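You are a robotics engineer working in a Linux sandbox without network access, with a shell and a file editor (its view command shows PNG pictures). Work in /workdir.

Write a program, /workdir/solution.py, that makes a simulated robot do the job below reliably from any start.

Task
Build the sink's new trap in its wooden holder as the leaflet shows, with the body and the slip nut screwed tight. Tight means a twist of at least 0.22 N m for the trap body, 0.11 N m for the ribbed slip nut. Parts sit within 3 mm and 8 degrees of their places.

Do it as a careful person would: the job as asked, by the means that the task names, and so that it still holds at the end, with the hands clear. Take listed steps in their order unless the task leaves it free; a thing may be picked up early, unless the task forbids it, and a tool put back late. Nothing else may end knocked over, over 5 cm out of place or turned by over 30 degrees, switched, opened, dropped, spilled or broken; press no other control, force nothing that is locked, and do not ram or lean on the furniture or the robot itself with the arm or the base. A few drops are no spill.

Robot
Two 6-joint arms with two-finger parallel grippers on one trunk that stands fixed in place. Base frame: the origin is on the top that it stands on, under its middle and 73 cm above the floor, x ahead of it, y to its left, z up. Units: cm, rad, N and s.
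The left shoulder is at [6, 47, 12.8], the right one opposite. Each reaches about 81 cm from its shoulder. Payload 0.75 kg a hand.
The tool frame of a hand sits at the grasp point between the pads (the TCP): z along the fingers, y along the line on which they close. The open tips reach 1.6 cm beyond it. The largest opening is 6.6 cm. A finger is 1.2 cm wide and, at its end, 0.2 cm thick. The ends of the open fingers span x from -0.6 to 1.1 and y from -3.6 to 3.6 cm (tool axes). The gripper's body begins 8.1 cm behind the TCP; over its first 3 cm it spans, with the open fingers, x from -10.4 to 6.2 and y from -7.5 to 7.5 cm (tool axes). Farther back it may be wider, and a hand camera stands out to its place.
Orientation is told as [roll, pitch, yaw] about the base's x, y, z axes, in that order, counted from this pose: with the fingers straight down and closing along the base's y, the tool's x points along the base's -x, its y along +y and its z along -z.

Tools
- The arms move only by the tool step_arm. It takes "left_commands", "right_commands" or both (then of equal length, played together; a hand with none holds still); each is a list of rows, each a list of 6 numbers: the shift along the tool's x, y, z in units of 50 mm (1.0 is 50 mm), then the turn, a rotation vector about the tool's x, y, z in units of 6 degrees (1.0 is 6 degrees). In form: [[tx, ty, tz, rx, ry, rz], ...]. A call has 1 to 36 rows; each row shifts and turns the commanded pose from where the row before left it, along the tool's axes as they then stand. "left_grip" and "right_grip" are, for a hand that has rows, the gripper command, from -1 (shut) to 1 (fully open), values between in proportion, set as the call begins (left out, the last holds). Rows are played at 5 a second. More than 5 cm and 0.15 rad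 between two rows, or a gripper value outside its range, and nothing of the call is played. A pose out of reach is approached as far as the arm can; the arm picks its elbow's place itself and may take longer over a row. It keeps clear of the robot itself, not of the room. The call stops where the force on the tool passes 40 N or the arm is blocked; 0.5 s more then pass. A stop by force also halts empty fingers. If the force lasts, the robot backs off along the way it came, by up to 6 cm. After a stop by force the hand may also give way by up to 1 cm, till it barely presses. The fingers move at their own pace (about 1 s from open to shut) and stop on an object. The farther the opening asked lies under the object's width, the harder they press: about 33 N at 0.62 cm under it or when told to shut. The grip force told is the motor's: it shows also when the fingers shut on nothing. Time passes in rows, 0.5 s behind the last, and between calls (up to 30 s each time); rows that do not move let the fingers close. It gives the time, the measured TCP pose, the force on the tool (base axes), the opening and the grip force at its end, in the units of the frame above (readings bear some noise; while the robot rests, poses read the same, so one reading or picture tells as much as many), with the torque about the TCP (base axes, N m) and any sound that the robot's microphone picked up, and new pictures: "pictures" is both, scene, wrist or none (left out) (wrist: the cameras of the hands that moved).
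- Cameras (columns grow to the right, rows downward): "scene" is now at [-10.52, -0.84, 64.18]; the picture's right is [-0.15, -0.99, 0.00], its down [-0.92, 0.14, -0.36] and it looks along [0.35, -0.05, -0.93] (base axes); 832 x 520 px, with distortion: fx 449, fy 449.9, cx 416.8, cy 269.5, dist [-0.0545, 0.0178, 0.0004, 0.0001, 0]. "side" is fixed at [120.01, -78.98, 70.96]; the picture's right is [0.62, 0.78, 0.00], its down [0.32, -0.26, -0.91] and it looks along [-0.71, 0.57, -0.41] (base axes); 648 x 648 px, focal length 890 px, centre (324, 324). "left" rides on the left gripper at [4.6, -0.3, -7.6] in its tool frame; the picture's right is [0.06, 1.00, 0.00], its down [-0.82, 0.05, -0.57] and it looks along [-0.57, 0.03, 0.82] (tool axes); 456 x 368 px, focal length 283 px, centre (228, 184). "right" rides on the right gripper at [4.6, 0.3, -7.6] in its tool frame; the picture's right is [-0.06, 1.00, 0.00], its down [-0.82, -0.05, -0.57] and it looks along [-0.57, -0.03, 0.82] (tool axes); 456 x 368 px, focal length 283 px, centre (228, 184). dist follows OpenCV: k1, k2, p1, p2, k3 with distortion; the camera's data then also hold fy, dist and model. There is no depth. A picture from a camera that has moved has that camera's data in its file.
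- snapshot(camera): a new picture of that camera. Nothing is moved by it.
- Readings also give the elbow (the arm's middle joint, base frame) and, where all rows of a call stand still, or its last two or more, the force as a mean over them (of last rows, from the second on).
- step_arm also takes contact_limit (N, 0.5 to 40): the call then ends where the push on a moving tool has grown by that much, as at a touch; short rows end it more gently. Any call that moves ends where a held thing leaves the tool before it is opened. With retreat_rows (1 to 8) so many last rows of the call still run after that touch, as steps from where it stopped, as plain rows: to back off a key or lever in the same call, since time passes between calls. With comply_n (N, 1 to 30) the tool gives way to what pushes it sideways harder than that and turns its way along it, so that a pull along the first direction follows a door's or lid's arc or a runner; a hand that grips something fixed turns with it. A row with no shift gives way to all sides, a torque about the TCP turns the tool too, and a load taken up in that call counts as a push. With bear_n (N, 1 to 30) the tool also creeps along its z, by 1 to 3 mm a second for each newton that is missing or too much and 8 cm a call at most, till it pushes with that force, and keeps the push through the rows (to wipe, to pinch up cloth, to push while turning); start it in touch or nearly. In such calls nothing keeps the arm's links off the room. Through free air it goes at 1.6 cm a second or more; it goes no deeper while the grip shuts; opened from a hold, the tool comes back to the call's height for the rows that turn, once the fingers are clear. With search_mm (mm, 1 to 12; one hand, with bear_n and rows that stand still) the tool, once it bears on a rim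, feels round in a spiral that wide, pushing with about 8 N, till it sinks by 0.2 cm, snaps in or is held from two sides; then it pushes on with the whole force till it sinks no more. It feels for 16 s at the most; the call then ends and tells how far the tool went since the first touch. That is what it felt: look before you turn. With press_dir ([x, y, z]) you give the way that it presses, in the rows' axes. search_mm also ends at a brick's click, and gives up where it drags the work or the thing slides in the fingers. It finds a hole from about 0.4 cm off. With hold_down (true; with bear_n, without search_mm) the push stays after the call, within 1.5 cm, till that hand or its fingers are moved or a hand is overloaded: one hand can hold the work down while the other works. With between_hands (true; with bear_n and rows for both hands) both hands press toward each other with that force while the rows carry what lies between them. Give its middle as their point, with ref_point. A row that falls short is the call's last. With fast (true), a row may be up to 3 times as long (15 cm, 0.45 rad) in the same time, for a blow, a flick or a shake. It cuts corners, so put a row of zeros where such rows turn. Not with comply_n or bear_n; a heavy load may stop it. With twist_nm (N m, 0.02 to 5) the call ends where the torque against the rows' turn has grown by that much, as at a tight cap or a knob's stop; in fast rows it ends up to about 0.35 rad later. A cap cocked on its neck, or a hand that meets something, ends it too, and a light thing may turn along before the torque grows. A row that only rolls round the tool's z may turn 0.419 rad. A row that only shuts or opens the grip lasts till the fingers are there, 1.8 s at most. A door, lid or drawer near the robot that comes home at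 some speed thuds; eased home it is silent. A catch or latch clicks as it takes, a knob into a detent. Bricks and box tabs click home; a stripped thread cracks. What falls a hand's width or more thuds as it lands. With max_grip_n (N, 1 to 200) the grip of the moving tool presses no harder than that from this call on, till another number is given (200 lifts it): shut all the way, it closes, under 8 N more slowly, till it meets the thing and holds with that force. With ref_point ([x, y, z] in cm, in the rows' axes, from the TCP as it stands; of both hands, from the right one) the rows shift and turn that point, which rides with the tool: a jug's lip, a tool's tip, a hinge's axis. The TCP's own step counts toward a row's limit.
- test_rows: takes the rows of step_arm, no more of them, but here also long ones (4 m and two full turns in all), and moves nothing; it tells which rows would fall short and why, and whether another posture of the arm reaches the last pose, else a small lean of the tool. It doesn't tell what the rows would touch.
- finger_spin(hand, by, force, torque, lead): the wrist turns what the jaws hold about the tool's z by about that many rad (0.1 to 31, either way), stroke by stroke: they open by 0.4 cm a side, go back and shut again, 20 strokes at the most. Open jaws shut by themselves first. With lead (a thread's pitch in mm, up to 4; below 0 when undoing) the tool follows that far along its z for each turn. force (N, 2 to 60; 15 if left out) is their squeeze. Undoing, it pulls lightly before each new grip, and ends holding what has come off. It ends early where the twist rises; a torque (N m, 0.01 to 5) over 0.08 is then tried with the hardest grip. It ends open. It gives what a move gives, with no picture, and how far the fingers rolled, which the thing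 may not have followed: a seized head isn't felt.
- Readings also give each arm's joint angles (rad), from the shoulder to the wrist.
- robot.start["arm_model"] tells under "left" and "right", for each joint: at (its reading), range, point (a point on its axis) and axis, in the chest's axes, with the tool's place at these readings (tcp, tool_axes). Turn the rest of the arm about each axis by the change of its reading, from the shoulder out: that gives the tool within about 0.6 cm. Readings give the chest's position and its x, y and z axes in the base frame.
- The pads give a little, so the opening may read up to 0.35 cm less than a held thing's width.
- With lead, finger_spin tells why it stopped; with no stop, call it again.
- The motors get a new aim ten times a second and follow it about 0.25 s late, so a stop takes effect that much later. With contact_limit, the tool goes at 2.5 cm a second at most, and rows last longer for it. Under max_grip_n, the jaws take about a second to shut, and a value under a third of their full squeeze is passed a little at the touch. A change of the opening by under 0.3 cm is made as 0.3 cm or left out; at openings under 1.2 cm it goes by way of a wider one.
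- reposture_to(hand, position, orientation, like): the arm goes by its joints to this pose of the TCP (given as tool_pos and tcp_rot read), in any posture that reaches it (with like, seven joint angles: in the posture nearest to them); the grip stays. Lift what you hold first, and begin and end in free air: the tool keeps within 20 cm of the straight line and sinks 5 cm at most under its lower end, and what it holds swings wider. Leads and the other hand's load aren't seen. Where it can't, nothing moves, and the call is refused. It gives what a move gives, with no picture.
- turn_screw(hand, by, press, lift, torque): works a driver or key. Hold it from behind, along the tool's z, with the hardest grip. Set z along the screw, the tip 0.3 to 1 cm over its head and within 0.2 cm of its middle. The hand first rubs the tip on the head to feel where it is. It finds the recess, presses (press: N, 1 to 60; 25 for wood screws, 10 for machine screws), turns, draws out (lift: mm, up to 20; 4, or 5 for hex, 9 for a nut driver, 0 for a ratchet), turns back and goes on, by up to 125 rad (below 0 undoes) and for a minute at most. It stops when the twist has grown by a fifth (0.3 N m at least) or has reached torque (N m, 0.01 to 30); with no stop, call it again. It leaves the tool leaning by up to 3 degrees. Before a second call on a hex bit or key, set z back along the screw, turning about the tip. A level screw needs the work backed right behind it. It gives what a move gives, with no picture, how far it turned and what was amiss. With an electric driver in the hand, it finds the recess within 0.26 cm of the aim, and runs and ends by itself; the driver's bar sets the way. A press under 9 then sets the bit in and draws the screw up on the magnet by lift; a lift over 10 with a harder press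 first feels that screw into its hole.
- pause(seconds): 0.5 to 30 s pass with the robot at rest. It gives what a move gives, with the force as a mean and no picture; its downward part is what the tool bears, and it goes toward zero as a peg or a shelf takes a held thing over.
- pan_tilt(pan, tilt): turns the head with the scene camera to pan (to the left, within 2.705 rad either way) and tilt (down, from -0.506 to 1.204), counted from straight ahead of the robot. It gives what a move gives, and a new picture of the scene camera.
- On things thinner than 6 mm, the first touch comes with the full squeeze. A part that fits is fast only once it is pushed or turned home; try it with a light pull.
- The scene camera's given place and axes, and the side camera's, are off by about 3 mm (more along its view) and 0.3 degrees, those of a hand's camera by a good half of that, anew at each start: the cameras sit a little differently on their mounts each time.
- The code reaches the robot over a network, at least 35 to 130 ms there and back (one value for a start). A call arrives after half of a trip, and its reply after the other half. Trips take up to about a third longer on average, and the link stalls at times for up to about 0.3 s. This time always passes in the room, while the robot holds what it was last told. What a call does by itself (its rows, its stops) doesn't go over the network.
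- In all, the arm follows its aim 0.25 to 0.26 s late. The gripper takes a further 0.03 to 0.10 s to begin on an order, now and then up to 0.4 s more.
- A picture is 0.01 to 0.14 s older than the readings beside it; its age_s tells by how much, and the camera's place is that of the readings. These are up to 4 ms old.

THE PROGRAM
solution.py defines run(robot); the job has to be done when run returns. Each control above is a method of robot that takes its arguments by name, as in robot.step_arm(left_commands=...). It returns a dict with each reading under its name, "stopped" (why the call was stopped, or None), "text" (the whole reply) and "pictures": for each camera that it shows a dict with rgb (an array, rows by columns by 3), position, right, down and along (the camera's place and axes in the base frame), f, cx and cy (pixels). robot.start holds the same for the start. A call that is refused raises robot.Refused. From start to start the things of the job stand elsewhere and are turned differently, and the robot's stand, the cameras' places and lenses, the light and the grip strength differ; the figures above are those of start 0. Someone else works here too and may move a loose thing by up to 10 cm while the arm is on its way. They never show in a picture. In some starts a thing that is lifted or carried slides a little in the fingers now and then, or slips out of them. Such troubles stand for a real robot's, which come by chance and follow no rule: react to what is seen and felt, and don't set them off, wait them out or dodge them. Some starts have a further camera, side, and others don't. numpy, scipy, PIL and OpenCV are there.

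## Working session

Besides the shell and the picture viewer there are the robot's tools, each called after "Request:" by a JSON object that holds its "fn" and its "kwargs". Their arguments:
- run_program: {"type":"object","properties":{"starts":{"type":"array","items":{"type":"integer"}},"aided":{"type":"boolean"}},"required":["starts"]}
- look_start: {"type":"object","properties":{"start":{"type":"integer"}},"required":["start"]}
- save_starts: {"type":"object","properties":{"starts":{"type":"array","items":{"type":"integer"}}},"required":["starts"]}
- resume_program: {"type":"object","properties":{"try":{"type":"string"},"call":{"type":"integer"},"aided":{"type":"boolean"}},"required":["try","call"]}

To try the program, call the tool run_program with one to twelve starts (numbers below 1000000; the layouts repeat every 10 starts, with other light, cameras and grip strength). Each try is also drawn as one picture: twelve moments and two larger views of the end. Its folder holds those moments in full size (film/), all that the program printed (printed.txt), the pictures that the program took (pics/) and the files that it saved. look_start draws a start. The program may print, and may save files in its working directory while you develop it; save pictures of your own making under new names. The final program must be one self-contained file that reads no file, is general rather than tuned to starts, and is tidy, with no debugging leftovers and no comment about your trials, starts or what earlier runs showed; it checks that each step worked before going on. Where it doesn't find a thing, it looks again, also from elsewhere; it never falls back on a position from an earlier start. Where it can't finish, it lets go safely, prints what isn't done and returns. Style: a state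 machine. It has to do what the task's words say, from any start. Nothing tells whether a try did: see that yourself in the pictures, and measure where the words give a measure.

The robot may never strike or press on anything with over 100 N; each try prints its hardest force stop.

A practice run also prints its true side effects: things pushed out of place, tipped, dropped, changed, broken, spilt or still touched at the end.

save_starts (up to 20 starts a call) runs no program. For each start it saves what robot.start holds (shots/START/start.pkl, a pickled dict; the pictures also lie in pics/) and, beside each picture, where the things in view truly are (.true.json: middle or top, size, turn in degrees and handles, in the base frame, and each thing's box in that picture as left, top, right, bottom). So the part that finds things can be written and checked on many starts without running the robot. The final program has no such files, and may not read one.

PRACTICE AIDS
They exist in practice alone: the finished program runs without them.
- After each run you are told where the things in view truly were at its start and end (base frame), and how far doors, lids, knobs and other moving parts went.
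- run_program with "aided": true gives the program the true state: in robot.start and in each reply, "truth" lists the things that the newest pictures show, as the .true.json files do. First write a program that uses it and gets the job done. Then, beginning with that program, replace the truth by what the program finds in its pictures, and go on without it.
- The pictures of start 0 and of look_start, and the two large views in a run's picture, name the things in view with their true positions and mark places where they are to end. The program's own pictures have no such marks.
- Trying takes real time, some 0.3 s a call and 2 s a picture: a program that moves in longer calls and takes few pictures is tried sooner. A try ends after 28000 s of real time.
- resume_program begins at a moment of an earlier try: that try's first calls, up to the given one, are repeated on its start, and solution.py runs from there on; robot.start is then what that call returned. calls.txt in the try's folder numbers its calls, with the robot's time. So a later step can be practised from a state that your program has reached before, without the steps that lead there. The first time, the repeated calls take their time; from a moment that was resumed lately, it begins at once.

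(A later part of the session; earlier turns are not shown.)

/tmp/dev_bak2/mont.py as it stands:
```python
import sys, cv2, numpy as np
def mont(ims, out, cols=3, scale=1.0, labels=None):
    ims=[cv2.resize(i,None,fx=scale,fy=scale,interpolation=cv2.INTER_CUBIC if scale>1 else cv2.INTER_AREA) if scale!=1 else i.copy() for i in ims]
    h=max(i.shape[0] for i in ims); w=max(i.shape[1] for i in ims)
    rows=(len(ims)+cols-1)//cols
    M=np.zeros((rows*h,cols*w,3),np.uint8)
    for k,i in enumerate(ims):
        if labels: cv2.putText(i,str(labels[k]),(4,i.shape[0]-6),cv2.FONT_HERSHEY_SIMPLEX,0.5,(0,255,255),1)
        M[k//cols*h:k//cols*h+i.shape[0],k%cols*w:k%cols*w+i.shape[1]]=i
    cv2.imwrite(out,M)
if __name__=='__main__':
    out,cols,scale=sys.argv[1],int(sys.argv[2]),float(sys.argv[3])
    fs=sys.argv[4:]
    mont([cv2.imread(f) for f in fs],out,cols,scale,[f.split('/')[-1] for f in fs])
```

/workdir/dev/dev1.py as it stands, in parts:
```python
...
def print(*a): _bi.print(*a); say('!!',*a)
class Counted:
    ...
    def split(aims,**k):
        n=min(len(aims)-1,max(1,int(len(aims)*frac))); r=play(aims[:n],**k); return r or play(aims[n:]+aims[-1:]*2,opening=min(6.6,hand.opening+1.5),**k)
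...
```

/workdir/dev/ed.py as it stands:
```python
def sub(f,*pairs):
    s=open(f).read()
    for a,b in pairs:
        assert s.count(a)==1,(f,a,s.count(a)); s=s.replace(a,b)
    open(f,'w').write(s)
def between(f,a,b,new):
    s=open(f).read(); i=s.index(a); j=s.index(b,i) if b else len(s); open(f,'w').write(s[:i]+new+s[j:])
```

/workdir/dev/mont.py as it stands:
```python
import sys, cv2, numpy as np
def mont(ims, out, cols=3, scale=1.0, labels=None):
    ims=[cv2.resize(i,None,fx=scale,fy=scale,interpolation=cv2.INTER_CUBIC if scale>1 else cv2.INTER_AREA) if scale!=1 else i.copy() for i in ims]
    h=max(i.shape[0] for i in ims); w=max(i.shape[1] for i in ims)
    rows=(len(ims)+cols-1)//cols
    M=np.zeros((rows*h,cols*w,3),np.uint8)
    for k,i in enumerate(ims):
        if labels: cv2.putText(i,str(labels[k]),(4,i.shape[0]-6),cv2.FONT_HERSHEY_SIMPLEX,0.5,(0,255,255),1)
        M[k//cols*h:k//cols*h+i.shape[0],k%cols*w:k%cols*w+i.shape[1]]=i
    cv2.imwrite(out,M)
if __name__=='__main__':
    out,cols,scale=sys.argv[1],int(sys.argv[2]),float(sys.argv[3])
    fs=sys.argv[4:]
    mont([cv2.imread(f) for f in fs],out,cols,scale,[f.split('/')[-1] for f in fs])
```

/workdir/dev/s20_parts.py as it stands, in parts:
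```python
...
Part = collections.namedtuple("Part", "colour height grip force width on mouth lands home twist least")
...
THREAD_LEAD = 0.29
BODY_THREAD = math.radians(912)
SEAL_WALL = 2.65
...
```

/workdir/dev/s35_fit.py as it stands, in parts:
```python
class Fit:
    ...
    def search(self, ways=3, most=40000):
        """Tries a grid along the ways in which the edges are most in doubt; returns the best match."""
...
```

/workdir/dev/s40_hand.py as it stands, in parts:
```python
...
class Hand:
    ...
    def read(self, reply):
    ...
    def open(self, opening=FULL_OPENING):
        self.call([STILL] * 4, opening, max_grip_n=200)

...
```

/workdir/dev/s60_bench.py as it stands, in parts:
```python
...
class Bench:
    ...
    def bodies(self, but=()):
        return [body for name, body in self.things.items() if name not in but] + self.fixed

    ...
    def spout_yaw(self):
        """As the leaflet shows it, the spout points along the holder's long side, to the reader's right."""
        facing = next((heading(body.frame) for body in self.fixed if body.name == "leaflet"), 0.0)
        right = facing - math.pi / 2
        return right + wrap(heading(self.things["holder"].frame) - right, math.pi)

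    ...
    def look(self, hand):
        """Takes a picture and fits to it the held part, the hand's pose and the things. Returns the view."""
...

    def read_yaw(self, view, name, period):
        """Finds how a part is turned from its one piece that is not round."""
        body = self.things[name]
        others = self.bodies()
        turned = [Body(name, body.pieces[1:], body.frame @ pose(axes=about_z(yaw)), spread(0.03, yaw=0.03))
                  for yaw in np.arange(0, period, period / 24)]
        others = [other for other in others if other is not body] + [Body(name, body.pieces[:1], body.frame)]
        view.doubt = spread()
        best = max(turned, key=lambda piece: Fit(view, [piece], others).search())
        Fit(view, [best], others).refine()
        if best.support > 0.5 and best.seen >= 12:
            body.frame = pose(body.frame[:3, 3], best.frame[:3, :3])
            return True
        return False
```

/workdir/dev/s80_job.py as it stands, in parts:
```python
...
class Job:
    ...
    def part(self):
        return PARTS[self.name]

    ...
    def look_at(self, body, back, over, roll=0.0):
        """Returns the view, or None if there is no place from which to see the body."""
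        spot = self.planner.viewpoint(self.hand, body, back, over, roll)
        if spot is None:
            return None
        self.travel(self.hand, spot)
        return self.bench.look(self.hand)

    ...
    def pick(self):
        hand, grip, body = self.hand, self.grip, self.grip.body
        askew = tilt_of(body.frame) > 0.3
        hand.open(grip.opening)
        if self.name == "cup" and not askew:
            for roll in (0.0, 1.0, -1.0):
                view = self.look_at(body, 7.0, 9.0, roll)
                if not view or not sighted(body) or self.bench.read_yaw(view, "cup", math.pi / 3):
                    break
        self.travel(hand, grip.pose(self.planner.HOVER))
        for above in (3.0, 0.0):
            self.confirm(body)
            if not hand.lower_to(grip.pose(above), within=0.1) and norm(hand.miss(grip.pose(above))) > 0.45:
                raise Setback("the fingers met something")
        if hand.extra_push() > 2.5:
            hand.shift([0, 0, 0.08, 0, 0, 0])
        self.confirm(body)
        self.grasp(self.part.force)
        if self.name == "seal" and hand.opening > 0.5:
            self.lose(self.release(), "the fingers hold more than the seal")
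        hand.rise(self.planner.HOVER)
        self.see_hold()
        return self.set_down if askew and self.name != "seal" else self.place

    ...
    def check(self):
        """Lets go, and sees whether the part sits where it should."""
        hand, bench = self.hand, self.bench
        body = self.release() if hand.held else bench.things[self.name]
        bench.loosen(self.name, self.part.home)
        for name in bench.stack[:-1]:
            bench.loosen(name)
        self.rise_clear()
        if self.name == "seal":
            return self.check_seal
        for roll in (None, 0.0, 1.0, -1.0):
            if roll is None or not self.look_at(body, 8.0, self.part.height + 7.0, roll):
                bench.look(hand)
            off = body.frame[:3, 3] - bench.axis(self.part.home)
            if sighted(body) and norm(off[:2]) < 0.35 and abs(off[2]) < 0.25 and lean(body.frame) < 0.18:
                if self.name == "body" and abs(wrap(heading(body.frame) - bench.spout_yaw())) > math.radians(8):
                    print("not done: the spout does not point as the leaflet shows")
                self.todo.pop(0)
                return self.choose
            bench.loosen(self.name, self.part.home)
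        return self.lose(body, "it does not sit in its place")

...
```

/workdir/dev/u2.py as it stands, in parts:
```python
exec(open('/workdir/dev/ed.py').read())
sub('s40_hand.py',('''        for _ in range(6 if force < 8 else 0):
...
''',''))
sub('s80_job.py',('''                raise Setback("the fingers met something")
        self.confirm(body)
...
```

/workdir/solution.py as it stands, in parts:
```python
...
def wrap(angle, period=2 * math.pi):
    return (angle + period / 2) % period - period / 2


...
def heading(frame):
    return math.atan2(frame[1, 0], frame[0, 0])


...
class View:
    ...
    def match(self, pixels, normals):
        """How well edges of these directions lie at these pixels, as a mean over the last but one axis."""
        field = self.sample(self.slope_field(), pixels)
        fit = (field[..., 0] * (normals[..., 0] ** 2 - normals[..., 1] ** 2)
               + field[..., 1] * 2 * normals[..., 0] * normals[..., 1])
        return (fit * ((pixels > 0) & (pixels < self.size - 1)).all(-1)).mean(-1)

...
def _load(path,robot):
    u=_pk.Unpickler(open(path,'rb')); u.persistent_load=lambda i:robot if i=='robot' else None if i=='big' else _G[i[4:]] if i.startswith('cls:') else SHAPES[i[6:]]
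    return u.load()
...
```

```bash
cd /workdir/runs; grep -n "body" 083_start159/log.txt | tail -32 | cut -c1-220; echo; sed -n '/== cup pick/,/== cup place/p' 083_start150/log.txt | cut -c1-200 | head -30; echo;  sed -n '/== body pick/,/== body recover/p' 083_start155/log.txt | cut -c1-200 | head -20
```

```text
4:      scan 1 -> holder [14.  -4.9 -0. ] 0.68 rest [-19.4 -34.9  -0. ] 0.53 washer [ 8.7 23.1 -0. ] 0.83 body [ 30.3 -47.2   0. ] 0.74 cup [ 24.6 -25.2   0. ] 0.79 fitting [30.2 -7.6 -0. ] 0.69 nut [28.2 11.  -0. ] 0.71
93:== body choose call 118 t 168 real 258 cpu 25 right est [-0.05  0.01  5.16] 0.1deg true [14.0, -5.0, 5.4] yaw -8.0 tilt 0
95:== body pick call 119 t 168 real 259 cpu 26 right est [ 30.32 -47.18   0.  ] 0.0deg true [31.3, -46.4, 3.4] yaw 48.0 tilt 0
97:   look 26 r body 0.07/203 | d 0.0mm 0.0deg 0.5s
98:!! setback while at pick (body): it is not where it was seen
99:== body recover call 123 t 184 real 272 cpu 26 right est [ 30.32 -47.18   0.  ] 0.0deg true [24.5, -45.4, 3.4] yaw 55.0 tilt 0
102:== body choose call 124 t 185 real 273 cpu 26 right est [-0.05  0.01  5.16] 0.1deg true [14.0, -5.0, 5.4] yaw -8.0 tilt 0
103:== body examine call 124 t 185 real 273 cpu 26 right est [ 30.32 -47.18   0.  ] 0.0deg true [24.5, -45.4, 3.4] yaw 55.0 tilt 0
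108:   look 29 r holder 0.00/27 body 0.90/198 | d 3.4mm 0.5deg 0.1s
109:== body choose call 131 t 206 real 300 cpu 36 right est [-0.05  0.01  5.16] 0.1deg true [14.0, -5.0, 5.4] yaw -8.0 tilt 0
111:== body pick call 132 t 206 real 301 cpu 37 right est [ 23.88 -46.13   0.  ] 0.0deg true [24.5, -45.4, 3.4] yaw 55.0 tilt 0
113:   look 30 r body 0.84/200 | d 0.9mm 0.2deg 0.1s
115:   look 31 r body 0.94/237 | d 0.1mm 0.1deg 0.1s
117:   look 32 r body 0.91/305 | d 0.1mm 0.1deg 0.1s
121:   look 33 r [body 0.85/260 at [ 0.1  -0.01  6.53] ax [ 0.1 -0. ]]  | d 0.0mm 0.0deg 0.1s
122:== body place call 150 t 236 real 328 cpu 37 right  true [24.5, -45.3, 9.9] yaw 54.0 tilt 0
124:   look 34 r [body 0.86/260 at [ 0.1  -0.01  6.53] ax [ 0.1 -0. ]] holder 0.81/115 nut 0.88/8 cup 0.88/17 | d 1.2mm 0.2deg 0.3s
126:   look 35 r [body 0.87/260 at [ 0.1  -0.01  6.53] ax [ 0.1 -0. ]] holder 0.93/111 cup 0.94/35 seal 0.90/42 | d 0.2mm 0.1deg 0.3s
128:== body screw call 165 t 266 real 371 cpu 38 right  true [14.3, -6.3, 9.7] yaw -77.0 tilt 0
132:== body regrip call 168 t 273 real 386 cpu 38 right  true [14.2, -3.7, 9.6] yaw 78.0 tilt 0
135:   look 36 r holder 0.78/168 rest 0.90/51 cup 0.94/36 seal 0.93/42 body 0.85/281 | d 0.7mm 0.3deg 0.5s
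138:== body screw call 178 t 289 real 404 cpu 39 right  true [14.3, -3.7, 9.6] yaw 78.0 tilt 0
143:== body regrip call 182 t 299 real 421 cpu 39 right  true [12.8, -4.7, 9.4] yaw 165.0 tilt 0
146:   look 37 r holder 0.82/188 rest 0.92/48 cup 0.89/47 seal 0.88/60 body 0.88/298 | d 0.2mm 0.2deg 0.4s
149:== body screw call 191 t 315 real 435 cpu 40 right  true [12.8, -4.7, 9.4] yaw 165.0 tilt 0
154:== body regrip call 195 t 328 real 456 cpu 40 right  true [13.6, -6.2, 9.1] yaw -109.0 tilt 0
157:   look 38 r holder 0.91/150 rest 0.92/49 cup 0.91/45 seal 0.83/60 body 0.88/285 | d 0.2mm 0.3deg 0.5s
160:== body screw call 204 t 343 real 468 cpu 40 right  true [13.5, -6.2, 9.1] yaw -109.0 tilt 0
168:!! body: twist 0.36 N m
169:== body check call 210 t 357 real 498 cpu 40 right  true [14.0, -3.7, 9.0] yaw 91.0 tilt 0
172:   look 39 r holder 0.85/155 nut 0.81/116 pipe 0.88/25 cup 0.83/42 seal 0.92/50 body 0.75/238 | d 0.3mm 0.3deg 0.4s
175:END todo ['pipe', 'washer', 'nut', 'fitting'] setbacks {'cup': 0, 'seal': 1, 'body': 1} calls 213 t 361 real 503

== cup pick call 15 t 41 real 106 cpu 22 right est [21.05 -7.84  0.  ] 0.0deg true [21.3, -7.7, 3.0] yaw -168.0 tilt 0
      move r reach 35 z 9 roll 0.1 sag [-1.7  0.4  1.1] [-0.5 -0.  -0.2] miss [-0.4  0.1  0.4]
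   look 5 r holder 0.65/187 washer 0.90/83 cup 0.81/224 nut 0.64/11 fitting 0.53/74 | d 2.1mm 0.1deg 0.2s
      yaw True 12.3
      move r reach 43 z 13 roll 0.1 sag [-3.2 -2.8  0.8] [-0.2 -0.  -0.5] miss [0.7 0.1 3.4]
   look 6 r holder 0.77/94 washer 0.88/95 cup 0.91/179 nut 0.82/90 fitting 0.37/49 | d 0.9mm 0.0deg 0.2s
      lower [-0.7  0.2  0.9] mm F1.8 
   look 7 r holder 0.72/97 washer 0.89/108 cup 0.93/210 nut 0.84/89 fitting 0.54/52 | d 0.3mm 0.0deg 0.2s
      lower [ 0.7 -0.4 -0.8] mm F2.0 
   look 8 r holder 0.62/71 washer 0.91/118 cup 0.94/275 nut 0.81/16 fitting 0.47/59 | d 0.3mm 0.0deg 0.2s
      shut w5.66
      STOP 32 stopped in row 6 (right hand): the held thing left the tool; the commanded pose is now the measured one
      move r reach 42 z 12 roll 0.1 sag [0. 0. 0.] [0. 0. 0.] miss [0.4 1.3 0.6]
      rise 6.5 reach 42: [ 1.2  0.  65.6] [ 0.1 -0.2 -0. ]
!! setback while at pick (cup): the fingers are empty
== cup recover call 32 t 67 real 133 cpu 23 right est [21.1 -7.7  0. ] 0.0deg true [28.7, -6.7, 3.4] yaw 32.0 tilt 112
      move r reach 43 z 15 roll 0.1 sag [-2.2 -0.4 -9.7] [-0.1  1.4 -0.2] miss [-0.8  1.1 -0.7]
      rise 1.5 reach 42: [ 0.8  1.2 14.3] [0.3 0.1 0. ]
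== cup choose call 33 t 68 real 134 cpu 23 right  true [26.6, -1.0, 2.9] yaw 87.0 tilt 68
== cup examine call 33 t 68 real 134 cpu 23 right est [21.1 -7.7  0. ] 0.0deg true [26.6, -1.0, 2.9] yaw 87.0 tilt 68
      move r reach 35 z 16 roll 0.1 sag [ 2.6  1.5 -2.3] [-0.1  0.1  0.1] miss [ 0.   1.5 -0.7]
   look 9 r holder 0.84/259 washer 0.85/75 nut 0.80/76 fitting 0.57/77 | d 0.3mm 0.1deg 0.2s
      stray 10 -> 0.72 [26.4 -1.1  2.9] tilt 69 h 9 0.82/98 | 0.71 [26.3 -1.2  2.9] tilt 70 h 10 0.79/97 | 0.28 [26.6 -1.1  3. ] tilt 89 h 20 0.32/125 9.8s
      move r reach 46 z 13 roll 1.2 sag [-2.5  2.5  0.3] [ 0.3  0.1 -0. ] miss [-0.8 -0.3  2.2]
   look 11 r holder 0.88/49 washer 0.90/89 nut 0.80/89 fitting 0.57/87 cup 0.88/207 | d 0.9mm 0.1deg 0.3s
== cup choose call 40 t 87 real 164 cpu 34 right  true [26.6, -1.0, 2.9] yaw 87.0 tilt 68
      grip right lean 0.30 roll -1.0 0.2s
== cup pick call 41 t 87 real 165 cpu 35 right est [23.67 -1.51  1.85] 68.1deg true [26.6, -1.0, 2.9] yaw 87.0 tilt 68
      move r reach 51 z 10 roll -0.9 sag [1.3 2.3 3. ] [ 0.2 -0.5  0.5] miss [0.3 1.9 1. ]
   look 12 r washer 0.79/53 cup 0.83/250 | d 0.3mm 0.2deg 0.1s

== body pick call 159 t 260 real 368 cpu 55 left est [-2.01 20.78 -0.  ] 0.0deg true [-0.9, 20.3, 3.4] yaw -25.0 tilt 0
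      move l reach 28 z 13 roll -1.0 sag [ 0.5  2.2 -1.3] [0.4 0.3 0.7] miss [ 0.6 -0.6 -2.1]
   look 37 l washer 0.86/88 body 0.86/210 | d 0.4mm 0.2deg 0.1s
      lower [ 0.1 -0.7  0.1] mm F2.3 
   look 38 l washer 0.90/50 body 0.92/240 | d 0.2mm 0.1deg 0.2s
      lower [-0.5 -0.3 -0.6] mm F2.2 
   look 39 l body 0.91/306 | d 0.1mm 0.0deg 0.1s
      shut w3.96
      STOP 174 stopped in row 6 (left hand): the held thing left the tool; the commanded pose is now the measured one
      move l reach 28 z 13 roll -1.0 sag [0. 0. 0.] [0. 0. 0.] miss [-1.  -0.5 -0.4]
      rise 6.5 reach 28: [ 0.9 -0.9 64.6] [ 0.1  0.  -0. ]
!! setback while at pick (body): the fingers are empty
== body recover call 174 t 288 real 392 cpu 56 left est [-2.15 20.74  0.  ] 0.0deg true [-1.8, 21.4, 4.2] yaw -34.0 tilt 27
== body pick call 183 t 314 real 428 cpu 72 left est [-4.91 20.65  0.  ] 0.0deg true [-3.7, 20.3, 3.4] yaw -19.0 tilt 0
      move l reach 29 z 13 roll -1.0 sag [-3.2 -0.6 -1.1] [ 0.   0.1 -0.1] miss [0.3 1.  0.7]
   look 43 l washer 0.80/15 body 0.86/198 | d 0.1mm 0.1deg 0.1s
      lower [0.3 0.  0.1] mm F2.0 
   look 44 l body 0.92/235 | d 0.1mm 0.1deg 0.1s
      lower [ 0.6  0.1 -0.2] mm F2.5 
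   look 45 l body 0.93/299 | d 0.3mm 0.0deg 0.1s
```

```bash
cd /workdir/runs; cat > /workdir/dev/slips.py <<'E'
import glob,re,os,collections
C=collections.Counter(); N=collections.Counter(); W=collections.defaultdict(list)
for d in sorted(glob.glob('/workdir/runs/0[3-9]*')):
    f=d+'/log.txt'
    if not os.path.exists(f): continue
    L=open(f).read().split('\n')
    if any('DROP' in l for l in L): continue
    tag=None; w=None
    for l in L:
        if l.startswith('== '): tag=tuple(l.split()[1:3]); N[tag]+=1
        if 'shut w' in l and tag[1]=='pick': w=float(l.split('w')[-1]); W[tag[0]].append(w)
        if 'left the tool' in l and 'STOP' in l: C[tag]+=1; print(os.path.basename(d),tag,w,l.strip()[:40])
for k in sorted(C): print(k,C[k],N[k])
for k in W: print(k,sorted(collections.Counter(round(x,1) for x in W[k]).items()))
E
python3 /workdir/dev/slips.py; grep -n '"cup": Part' ../dev/bak*/s20_parts.py
```

```text
042_start123 ('cup', 'pick') 5.65 STOP 36 stopped in row 6 (left hand): th
081_start142 ('fitting', 'place') 5.44 STOP 399 stopped in row 10 (right hand):
081_start149 ('fitting', 'pick') 5.43 STOP 426 stopped in row 6 (right hand): 
081_start149 ('fitting', 'pick') 5.32 STOP 449 stopped in row 6 (right hand): 
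083_start150 ('cup', 'pick') 5.66 STOP 32 stopped in row 6 (right hand): t
083_start155 ('cup', 'pick') 5.66 STOP 32 stopped in row 6 (left hand): th
083_start155 ('body', 'pick') 3.96 STOP 174 stopped in row 6 (left hand): t
('body', 'pick') 1 48
('cup', 'pick') 3 59
('fitting', 'pick') 2 44
('fitting', 'place') 1 32
cup [(5.6, 22), (5.7, 33)]
seal [(0.3, 48), (0.4, 1), (0.6, 1)]
body [(3.9, 14), (4.0, 31)]
pipe [(3.0, 2), (3.1, 30)]
washer [(4.0, 30), (4.1, 2), (4.8, 1), (5.1, 1)]
nut [(5.0, 12), (5.1, 21)]
fitting [(5.2, 2), (5.3, 15), (5.4, 15), (5.5, 4)]
../dev/bak1/s20_parts.py:103:PARTS = {"cup": Part("pale", 6.0, 6.0, 5.6, 200, "holder", 2.02, 0.56, 0.56, 0.0, 0.5),
../dev/bak2/s20_parts.py:104:PARTS = {"cup": Part("pale", 6.0, 6.0, 200, 3.6, "holder", 2.02, 0.56, 0.56, 0.0, 0.5),
../dev/bak3/s20_parts.py:104:PARTS = {"cup": Part("pale", 6.0, 6.0, 200, 3.6, "holder", 2.02, 0.56, 0.56, 0.0, 0.5),
```

```bash
cd /workdir/runs; sed -n '/== cup pick/,/== cup check/p' 083_start151/log.txt | cut -c1-250; ls 083_start151 | head -40 | tr '\n' ' '; grep -n "grip\|6\.0" ../dev/e[0-9]*.py ../dev/a[0-9].py | grep -i cup | head -20
```

```text
== cup pick call 15 t 39 real 89 cpu 17 left est [ 4.43 11.24  0.  ] 0.0deg true [4.5, 11.6, 3.0] yaw -155.0 tilt 0
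      move l reach 28 z 8 roll 0.1 sag [1.  4.  4.3] [ 0.9 -0.8  0.2] miss [ 1.7  0.7 -0.9]
   look 5 l holder 0.68/240 cup 0.77/229 washer 0.72/64 nut 0.88/16 | d 2.3mm 0.1deg 0.3s
      yaw True 22.2
      move l reach 36 z 13 roll 0.6 sag [-4.7  3.5 -1.2] [ 1.2  0.  -0.4] miss [ 0.4  1.3 -1.2]
   look 6 l holder 0.71/363 cup 0.90/181 washer 0.86/74 nut 0.87/89 pipe 0.85/47 fitting 0.54/80 | d 0.6mm 0.1deg 0.3s
      lower [-0.7 -0.6  0. ] mm F1.7 
   look 7 l holder 0.73/359 cup 0.91/213 washer 0.90/78 nut 0.72/68 pipe 0.91/23 fitting 0.54/50 | d 0.5mm 0.1deg 0.3s
      lower [-0.3 -0.  -0.4] mm F1.8 
   look 8 l holder 0.75/340 cup 0.92/273 washer 0.80/79 nut 0.88/8 pipe 1.00/9 fitting 0.58/12 | d 0.2mm 0.1deg 0.4s
      shut w5.59
      move l reach 36 z 13 roll 0.6 sag [-4.3  2.7 -8.6] [1.  1.3 0.1] miss [ 0.6  0.3 -1.4]
      rise 6.5 reach 36: [-0.1  0.4 63.6] [0.1 0.3 0.1]
   look 9 l [cup 0.95/258 at [0.36 0.03 5.92] ax [-0.1 -0. ]] holder 0.71/209 washer 0.84/74 nut 0.86/91 pipe 0.88/50 fitting 0.51/73 | d 0.5mm 0.1deg 0.4s
== cup place call 34 t 65 real 117 cpu 19 left  true [4.6, 11.7, 9.4] yaw -155.0 tilt 0
      move l reach 44 z 11 roll 0.4 sag [-2.4 -0.5 -0.4] [ 0.6  0.2 -0.2] miss [-1.6 -1.9  2.1]
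   look 10 l [cup 0.93/258 at [0.36 0.04 5.92] ax [-0.1 -0. ]] holder 0.88/141 nut 0.91/100 | d 0.9mm 0.1deg 0.2s
      lower [0.1 0.1 0.2] mm F2.1 
   look 11 l [cup 0.94/258 at [0.36 0.04 5.92] ax [-0.1 -0. ]] holder 0.89/151 nut 0.88/86 | d 0.3mm 0.1deg 0.2s
      land (0.6 -0.1 19.3|2) (0.7 -0.1 16.7|1) (0.5 1.1 14.0|2) (0.2 0.4 11.5|2) (0.2 0.1 8.7|1) (0.3 -0.1 6.8|1) (0.3 0.2 3.9|2) (-0.1 -0.2 2.2|2) (0.2 0.1 0.7|6) (0.2 0.1 0.6|10)
== cup check call 52 t 84 real 144 cpu 20 left  true [16.0, 5.0, 3.6] yaw -147.0 tilt 0
calls.txt ck0.pkl ck111.pkl ck124.pkl ck127.pkl ck137.pkl ck141.pkl ck15.pkl ck152.pkl ck156.pkl ck165.pkl ck171.pkl ck174.pkl ck34.pkl ck4.pkl ck52.pkl ck55.pkl ck56.pkl ck70.pkl ck82.pkl ck84.pkl ck95.pkl ck96.pkl dark019.pkl dark020.pkl dark021.pkl film film.png joints.pkl log.txt o001_scan.jpg o002_cup_choose.jpg o003_cup_choose.jpg o004_cup_choose.jpg o005_cup_pick.jpg o006_cup_pick.jpg o007_cup_pick.jpg o008_cup_pick.jpg o009_cup_pick.jpg o010_cup_place.jpg ../dev/e1.py:3:    x.pick(H,'cup',6.0,0.0,200,off=(0.25,0))
```

```bash
cd /workdir/runs/083_start151; python3 ../../dev/mont.py /workdir/v/m.jpg 2 1 o008_cup_pick.jpg o009_cup_pick.jpg
```

```text
(no output)
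```

View /workdir/v/m.jpg

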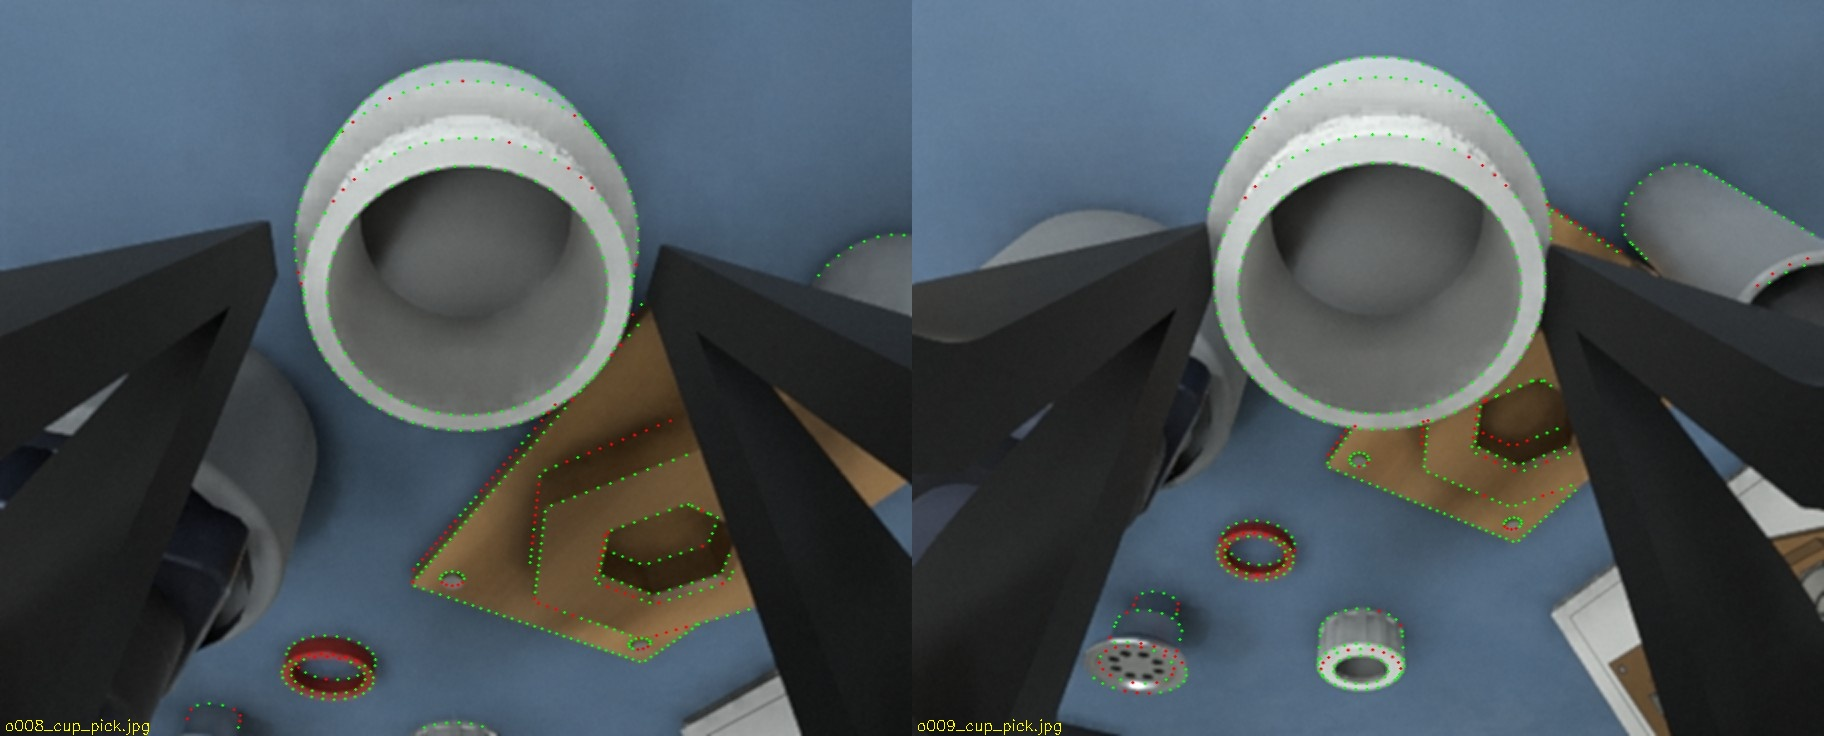

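```bash
cd /workdir/runs; cat > /workdir/dev/slides.py <<'E'
import glob,re,os,collections,numpy as np
G={'cup':6.0,'seal':1.45,'body':6.8,'pipe':6.5,'washer':1.75,'nut':2.2,'fitting':4.15}
N=collections.Counter()
for d in sorted(glob.glob('/workdir/runs/0[2-9]*')):
    f=d+'/log.txt'
    if not os.path.exists(f): continue
    L=open(f).read().split('\n')
    if any('DROP' in l for l in L): continue
    prev=None
    for l in L:
        if 'shut w' in l: prev=None
        m=re.search(r'look \d+ . \[(\w+) (\S+)/\d+ at \[(.*?)\] ax \[(.*?)\]',l)
        if m:
            n=m.group(1); p=np.array(m.group(3).split(),float); ax=np.array(m.group(4).split(),float); N[n]+=1
            if prev is None and abs(ax[0])<3 and abs(p[2]-G[n])>0.22: print(os.path.basename(d),'first',n,m.group(2),p,ax)
            if prev is not None and (np.abs(p-prev[0]).max()>0.15 or np.abs(ax-prev[1]).max()>2.5): print(os.path.basename(d),n,m.group(2),prev[0],p,prev[1],ax)
            prev=(p,ax)
print(N)
E
python3 /workdir/dev/slides.py | tail -50
```

```text
037_start1 first seal 0.74 [0.3  2.72 1.2 ] [ 1.1 -2.4]
037_start2 cup 0.85 [0.2  0.02 5.88] [0.21 0.01 6.69] [ 0.6 -0.1] [ 0.5 -0.1]
038_start2 body 0.50 [0.08 0.   6.72] [ 0.04 -0.07  6.98] [0.3 0.1] [1.3 1.1]
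038_start2 body 0.70 [ 0.04 -0.07  6.98] [0.19 0.03 7.2 ] [1.3 1.1] [-0.9 -0.2]
041_start100 body 0.74 [-0.05  0.01  6.67] [-0.28 -0.01  7.03] [ 0.4 -0.3] [ 3.1 -0. ]
042_start114 first nut 0.84 [-0.02 -0.03  1.93] [ 0.2 -0.1]
045_start134 first seal 0.52 [0.32 2.7  1.76] [-0.6  2.3]
045_start134 seal 0.71 [0.33 2.71 1.51] [0.35 2.71 1.31] [-1.2 -1.8] [-2.6 -4.8]
045_start135 washer 0.78 [0.6  0.02 1.83] [0.65 0.02 2.04] [-27.7   0.2] [-27.3   0.1]
057_start133 body 0.86 [-0.38  0.01  6.56] [-0.14  0.01  6.57] [ 2.7 -0.1] [ 0.2 -0. ]
057_start133 body 0.87 [-0.03  0.01  6.57] [0.17 0.   6.56] [-0.9 -0. ] [-3.  0.]
057_start133 body 0.62 [0.17 0.   6.56] [ 0.36 -0.15  6.57] [-3.  0.] [-4.6  1.8]
057_start133 body 0.60 [ 0.36 -0.15  6.57] [ 0.51 -0.16  6.56] [-4.6  1.8] [-6.2  1.9]
057_start133 body 0.59 [ 0.51 -0.16  6.56] [ 0.68 -0.17  6.54] [-6.2  1.9] [-8.   1.9]
075_start134 nut 0.88 [-0.03 -0.02  2.19] [ 0.05 -0.02  2.42] [ 0.4 -0.3] [-2.7 -0.3]
075_start138 first pipe 0.87 [ 0.14 -0.01  6.23] [ 0.4 -0.1]
075_start139 first fitting 0.71 [ 0.36 -0.02  3.82] [-0.4 -0.3]
081_start142 first body 0.90 [0.07 0.02 7.22] [-1.1  0. ]
081_start145 first seal 0.81 [ 0.33 -2.63  1.76] [0.6 0.2]
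081_start146 first nut 0.87 [-0.1  -0.    1.94] [0.4 0. ]
081_start147 first pipe 0.93 [ 0.19 -0.01  6.1 ] [0.4 0. ]
081_start148 first cup 0.92 [ 0.14 -0.01  5.77] [0.1 0. ]
081_start148 first pipe 0.91 [0.23 0.01 6.19] [ 0.4 -0.3]
083_start150 cup 0.56 [ 2.87 -0.01  3.07] [2.84 0.06 3.56] [-44.6  -0.2] [-43.6   0.1]
083_start159 first body 0.85 [ 0.1  -0.01  6.53] [ 0.1 -0. ]
Counter({'seal': 242, 'cup': 170, 'body': 154, 'nut': 113, 'fitting': 109, 'pipe': 99, 'washer': 99})
```

```bash
cd /workdir/runs/083_start159; sed -n 160,174p log.txt | cut -c1-200; python3 ../../dev/mont.py /workdir/v/m.jpg 2 1 o038*.jpg o039*.jpg; cd ../../dev; cat > yaw3.py <<'E'
import sys,glob,re,os,random,time
os.chdir('/tmp')
src=open('/workdir/solution.py').read()
import types; m=types.ModuleType('solution'); sys.modules['solution']=m; exec(src,m.__dict__); globals().update({k:v for k,v in m.__dict__.items() if not k.startswith('__')})
for d in sorted(glob.glob('/workdir/runs/'+sys.argv[1]+'*')):
    out=[]
    for l in open(d+'/log.txt'):
        g=re.match(r'== (body (?:screw|regrip|check)|pipe choose) call (\d+).*yaw (\S+)',l)
        if g:
            job,_=m._load('%s/ck%s.pkl'%(d,g.group(2)),None); f=job.hand.load if job.hand.held else job.bench.things['body'].frame
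            out.append('%s %.0f'%(g.group(1).split()[1][:3],math.degrees(wrap(heading(f)-math.radians(float(g.group(3)))))))
    print(d[-3:],' '.join(out))
E
python3 yaw3.py 083
```

```text
== body screw call 204 t 343 real 468 cpu 40 right  true [13.5, -6.2, 9.1] yaw -109.0 tilt 0
      roll 1.20 -> 1.21 T0.11 F0.0 [14.01 -4.9   5.7 ]
      roll 1.20 -> 0.01 T0.10 F2.6 [14.01 -4.97  5.64]
      STOP 207 stopped in row 10 (right hand): the torque grew by the amount asked; the commanded pose is now the measured one
      roll 1.20 -> -0.55 T-0.07 F0.8 [13.96 -4.97  5.61]
      roll 0.03 -> -0.56 T0.24 F2.2 [14.   -4.94  5.6 ]
      roll 0.03 -> -0.58 T0.42 F-1.4 [13.96 -4.98  5.61]
      roll 0.03 -> -0.61 T0.45 F2.4 [14.   -4.94  5.61]
!! body: twist 0.36 N m
== body check call 210 t 357 real 498 cpu 40 right  true [14.0, -3.7, 9.0] yaw 91.0 tilt 0
      move r reach 42 z 17 roll -0.6 sag [-1.6  0.5 -8.1] [-0.2  1.4 -0.1] miss [-2.5 -2.5  2.6]
      rise 4.5 reach 43: [-2.9  2.  47.6] [0.3 0.  0.1]
   look 39 r holder 0.85/155 nut 0.81/116 pipe 0.88/25 cup 0.83/42 seal 0.92/50 body 0.75/238 | d 0.3mm 0.3deg 0.4s
!! not done: the spout does not point as the leaflet shows
== pipe choose call 213 t 361 real 503 cpu 41 right est [-0.    0.02  5.62] 0.3deg true [14.0, -3.7, 9.0] yaw 92.0 tilt 0
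150 scr -2 reg -1 scr -1 reg -3 scr -8 reg -8 scr -9 che -9 cho -0
151 scr -0 reg 0 scr 0 reg -0 scr -0 reg -0 scr -1 che -1 cho -1
152 scr -2 reg -1 scr 0 reg -0 scr 1 reg 0 scr -1 che -5 cho 0
153 scr -1 reg -1 scr 0 reg -0 scr 0 reg -0 scr -1 che -1 cho -1
154 scr -0 reg 1 scr 3 reg 4 scr 1 reg 1 scr -1 reg -0 scr 1 che -3 cho 1
155 scr -1 reg -1 scr -1 reg -0 scr -1 reg -0 scr 5 che 4 cho -0
156 reg -1 scr -1 reg -1 scr -1 reg -0 scr -2 reg -1 scr -1 che -7 cho -0
157 scr -1 reg -1 scr -5 reg -5 scr -0 reg 0 scr 0 che 0 cho -0
158 reg -1 scr -1 reg -1 scr -1 reg -2 scr -0 reg -1 scr -1 che -2 cho 1
159 scr -1 reg -0 scr -0 reg -2 scr -0 reg -1 scr 0 che -13 cho -14
```

View /workdir/v/m.jpg

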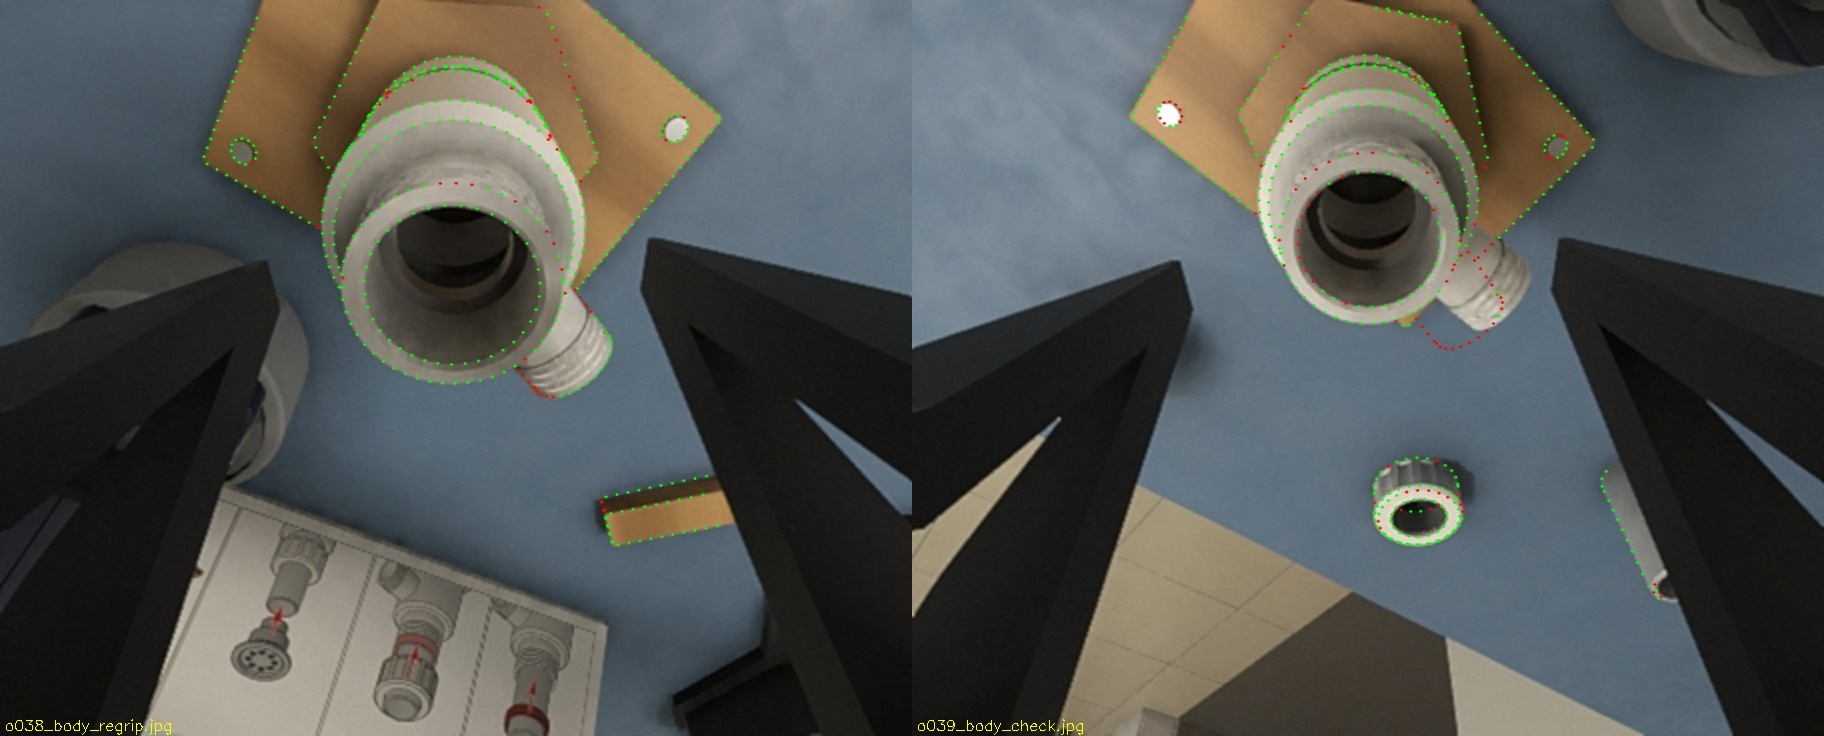

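```bash
cd /workdir/dev; python3 - <<'E'
exec(open('/workdir/dev/ed.py').read())
sub('s20_parts.py',("math.radians(912)","math.radians(911)"),('"cup": Part("pale", 6.0, 6.0,','"cup": Part("pale", 6.0, 5.3,'))
sub('s60_bench.py',
('''    def read_yaw(self, view, name, period):
        """Finds how a part is turned from its one piece that is not round."""
        body = self.things[name]
        others = self.bodies()
''','''    def read_yaw(self, view, name):
        """Finds how a part is turned, within a sixth of a turn, from its one piece that is not round."""
        body = self.things[name]
'''),
("for yaw in np.arange(0, period, period / 24)]","for yaw in np.arange(-12, 12) * math.pi / 72]"),
("others = [other for other in others if other is not body] + [","others = self.bodies(but=(name,)) + ["))
sub('s80_job.py',
('read_yaw(view, "cup", math.pi / 3)','read_yaw(view, "cup")'),
('''            if roll is None or not self.look_at(body, 8.0, self.part.height + 7.0, roll):
                bench.look(hand)
''','''            view = roll is not None and self.look_at(body, 8.0, self.part.height + 7.0, roll) or bench.look(hand)
'''),
('''                if self.name == "body" and abs(wrap(heading(body.frame) - bench.spout_yaw())) > math.radians(8):
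''','''                if (self.name == "body" and bench.read_yaw(view, "body")
                        and abs(wrap(heading(body.frame) - bench.spout_yaw())) > math.radians(8)):
'''))
E
echo "setback 24" > stop.txt; ./mk.sh dev0.py dev1.py
```

```text
(no output)
```

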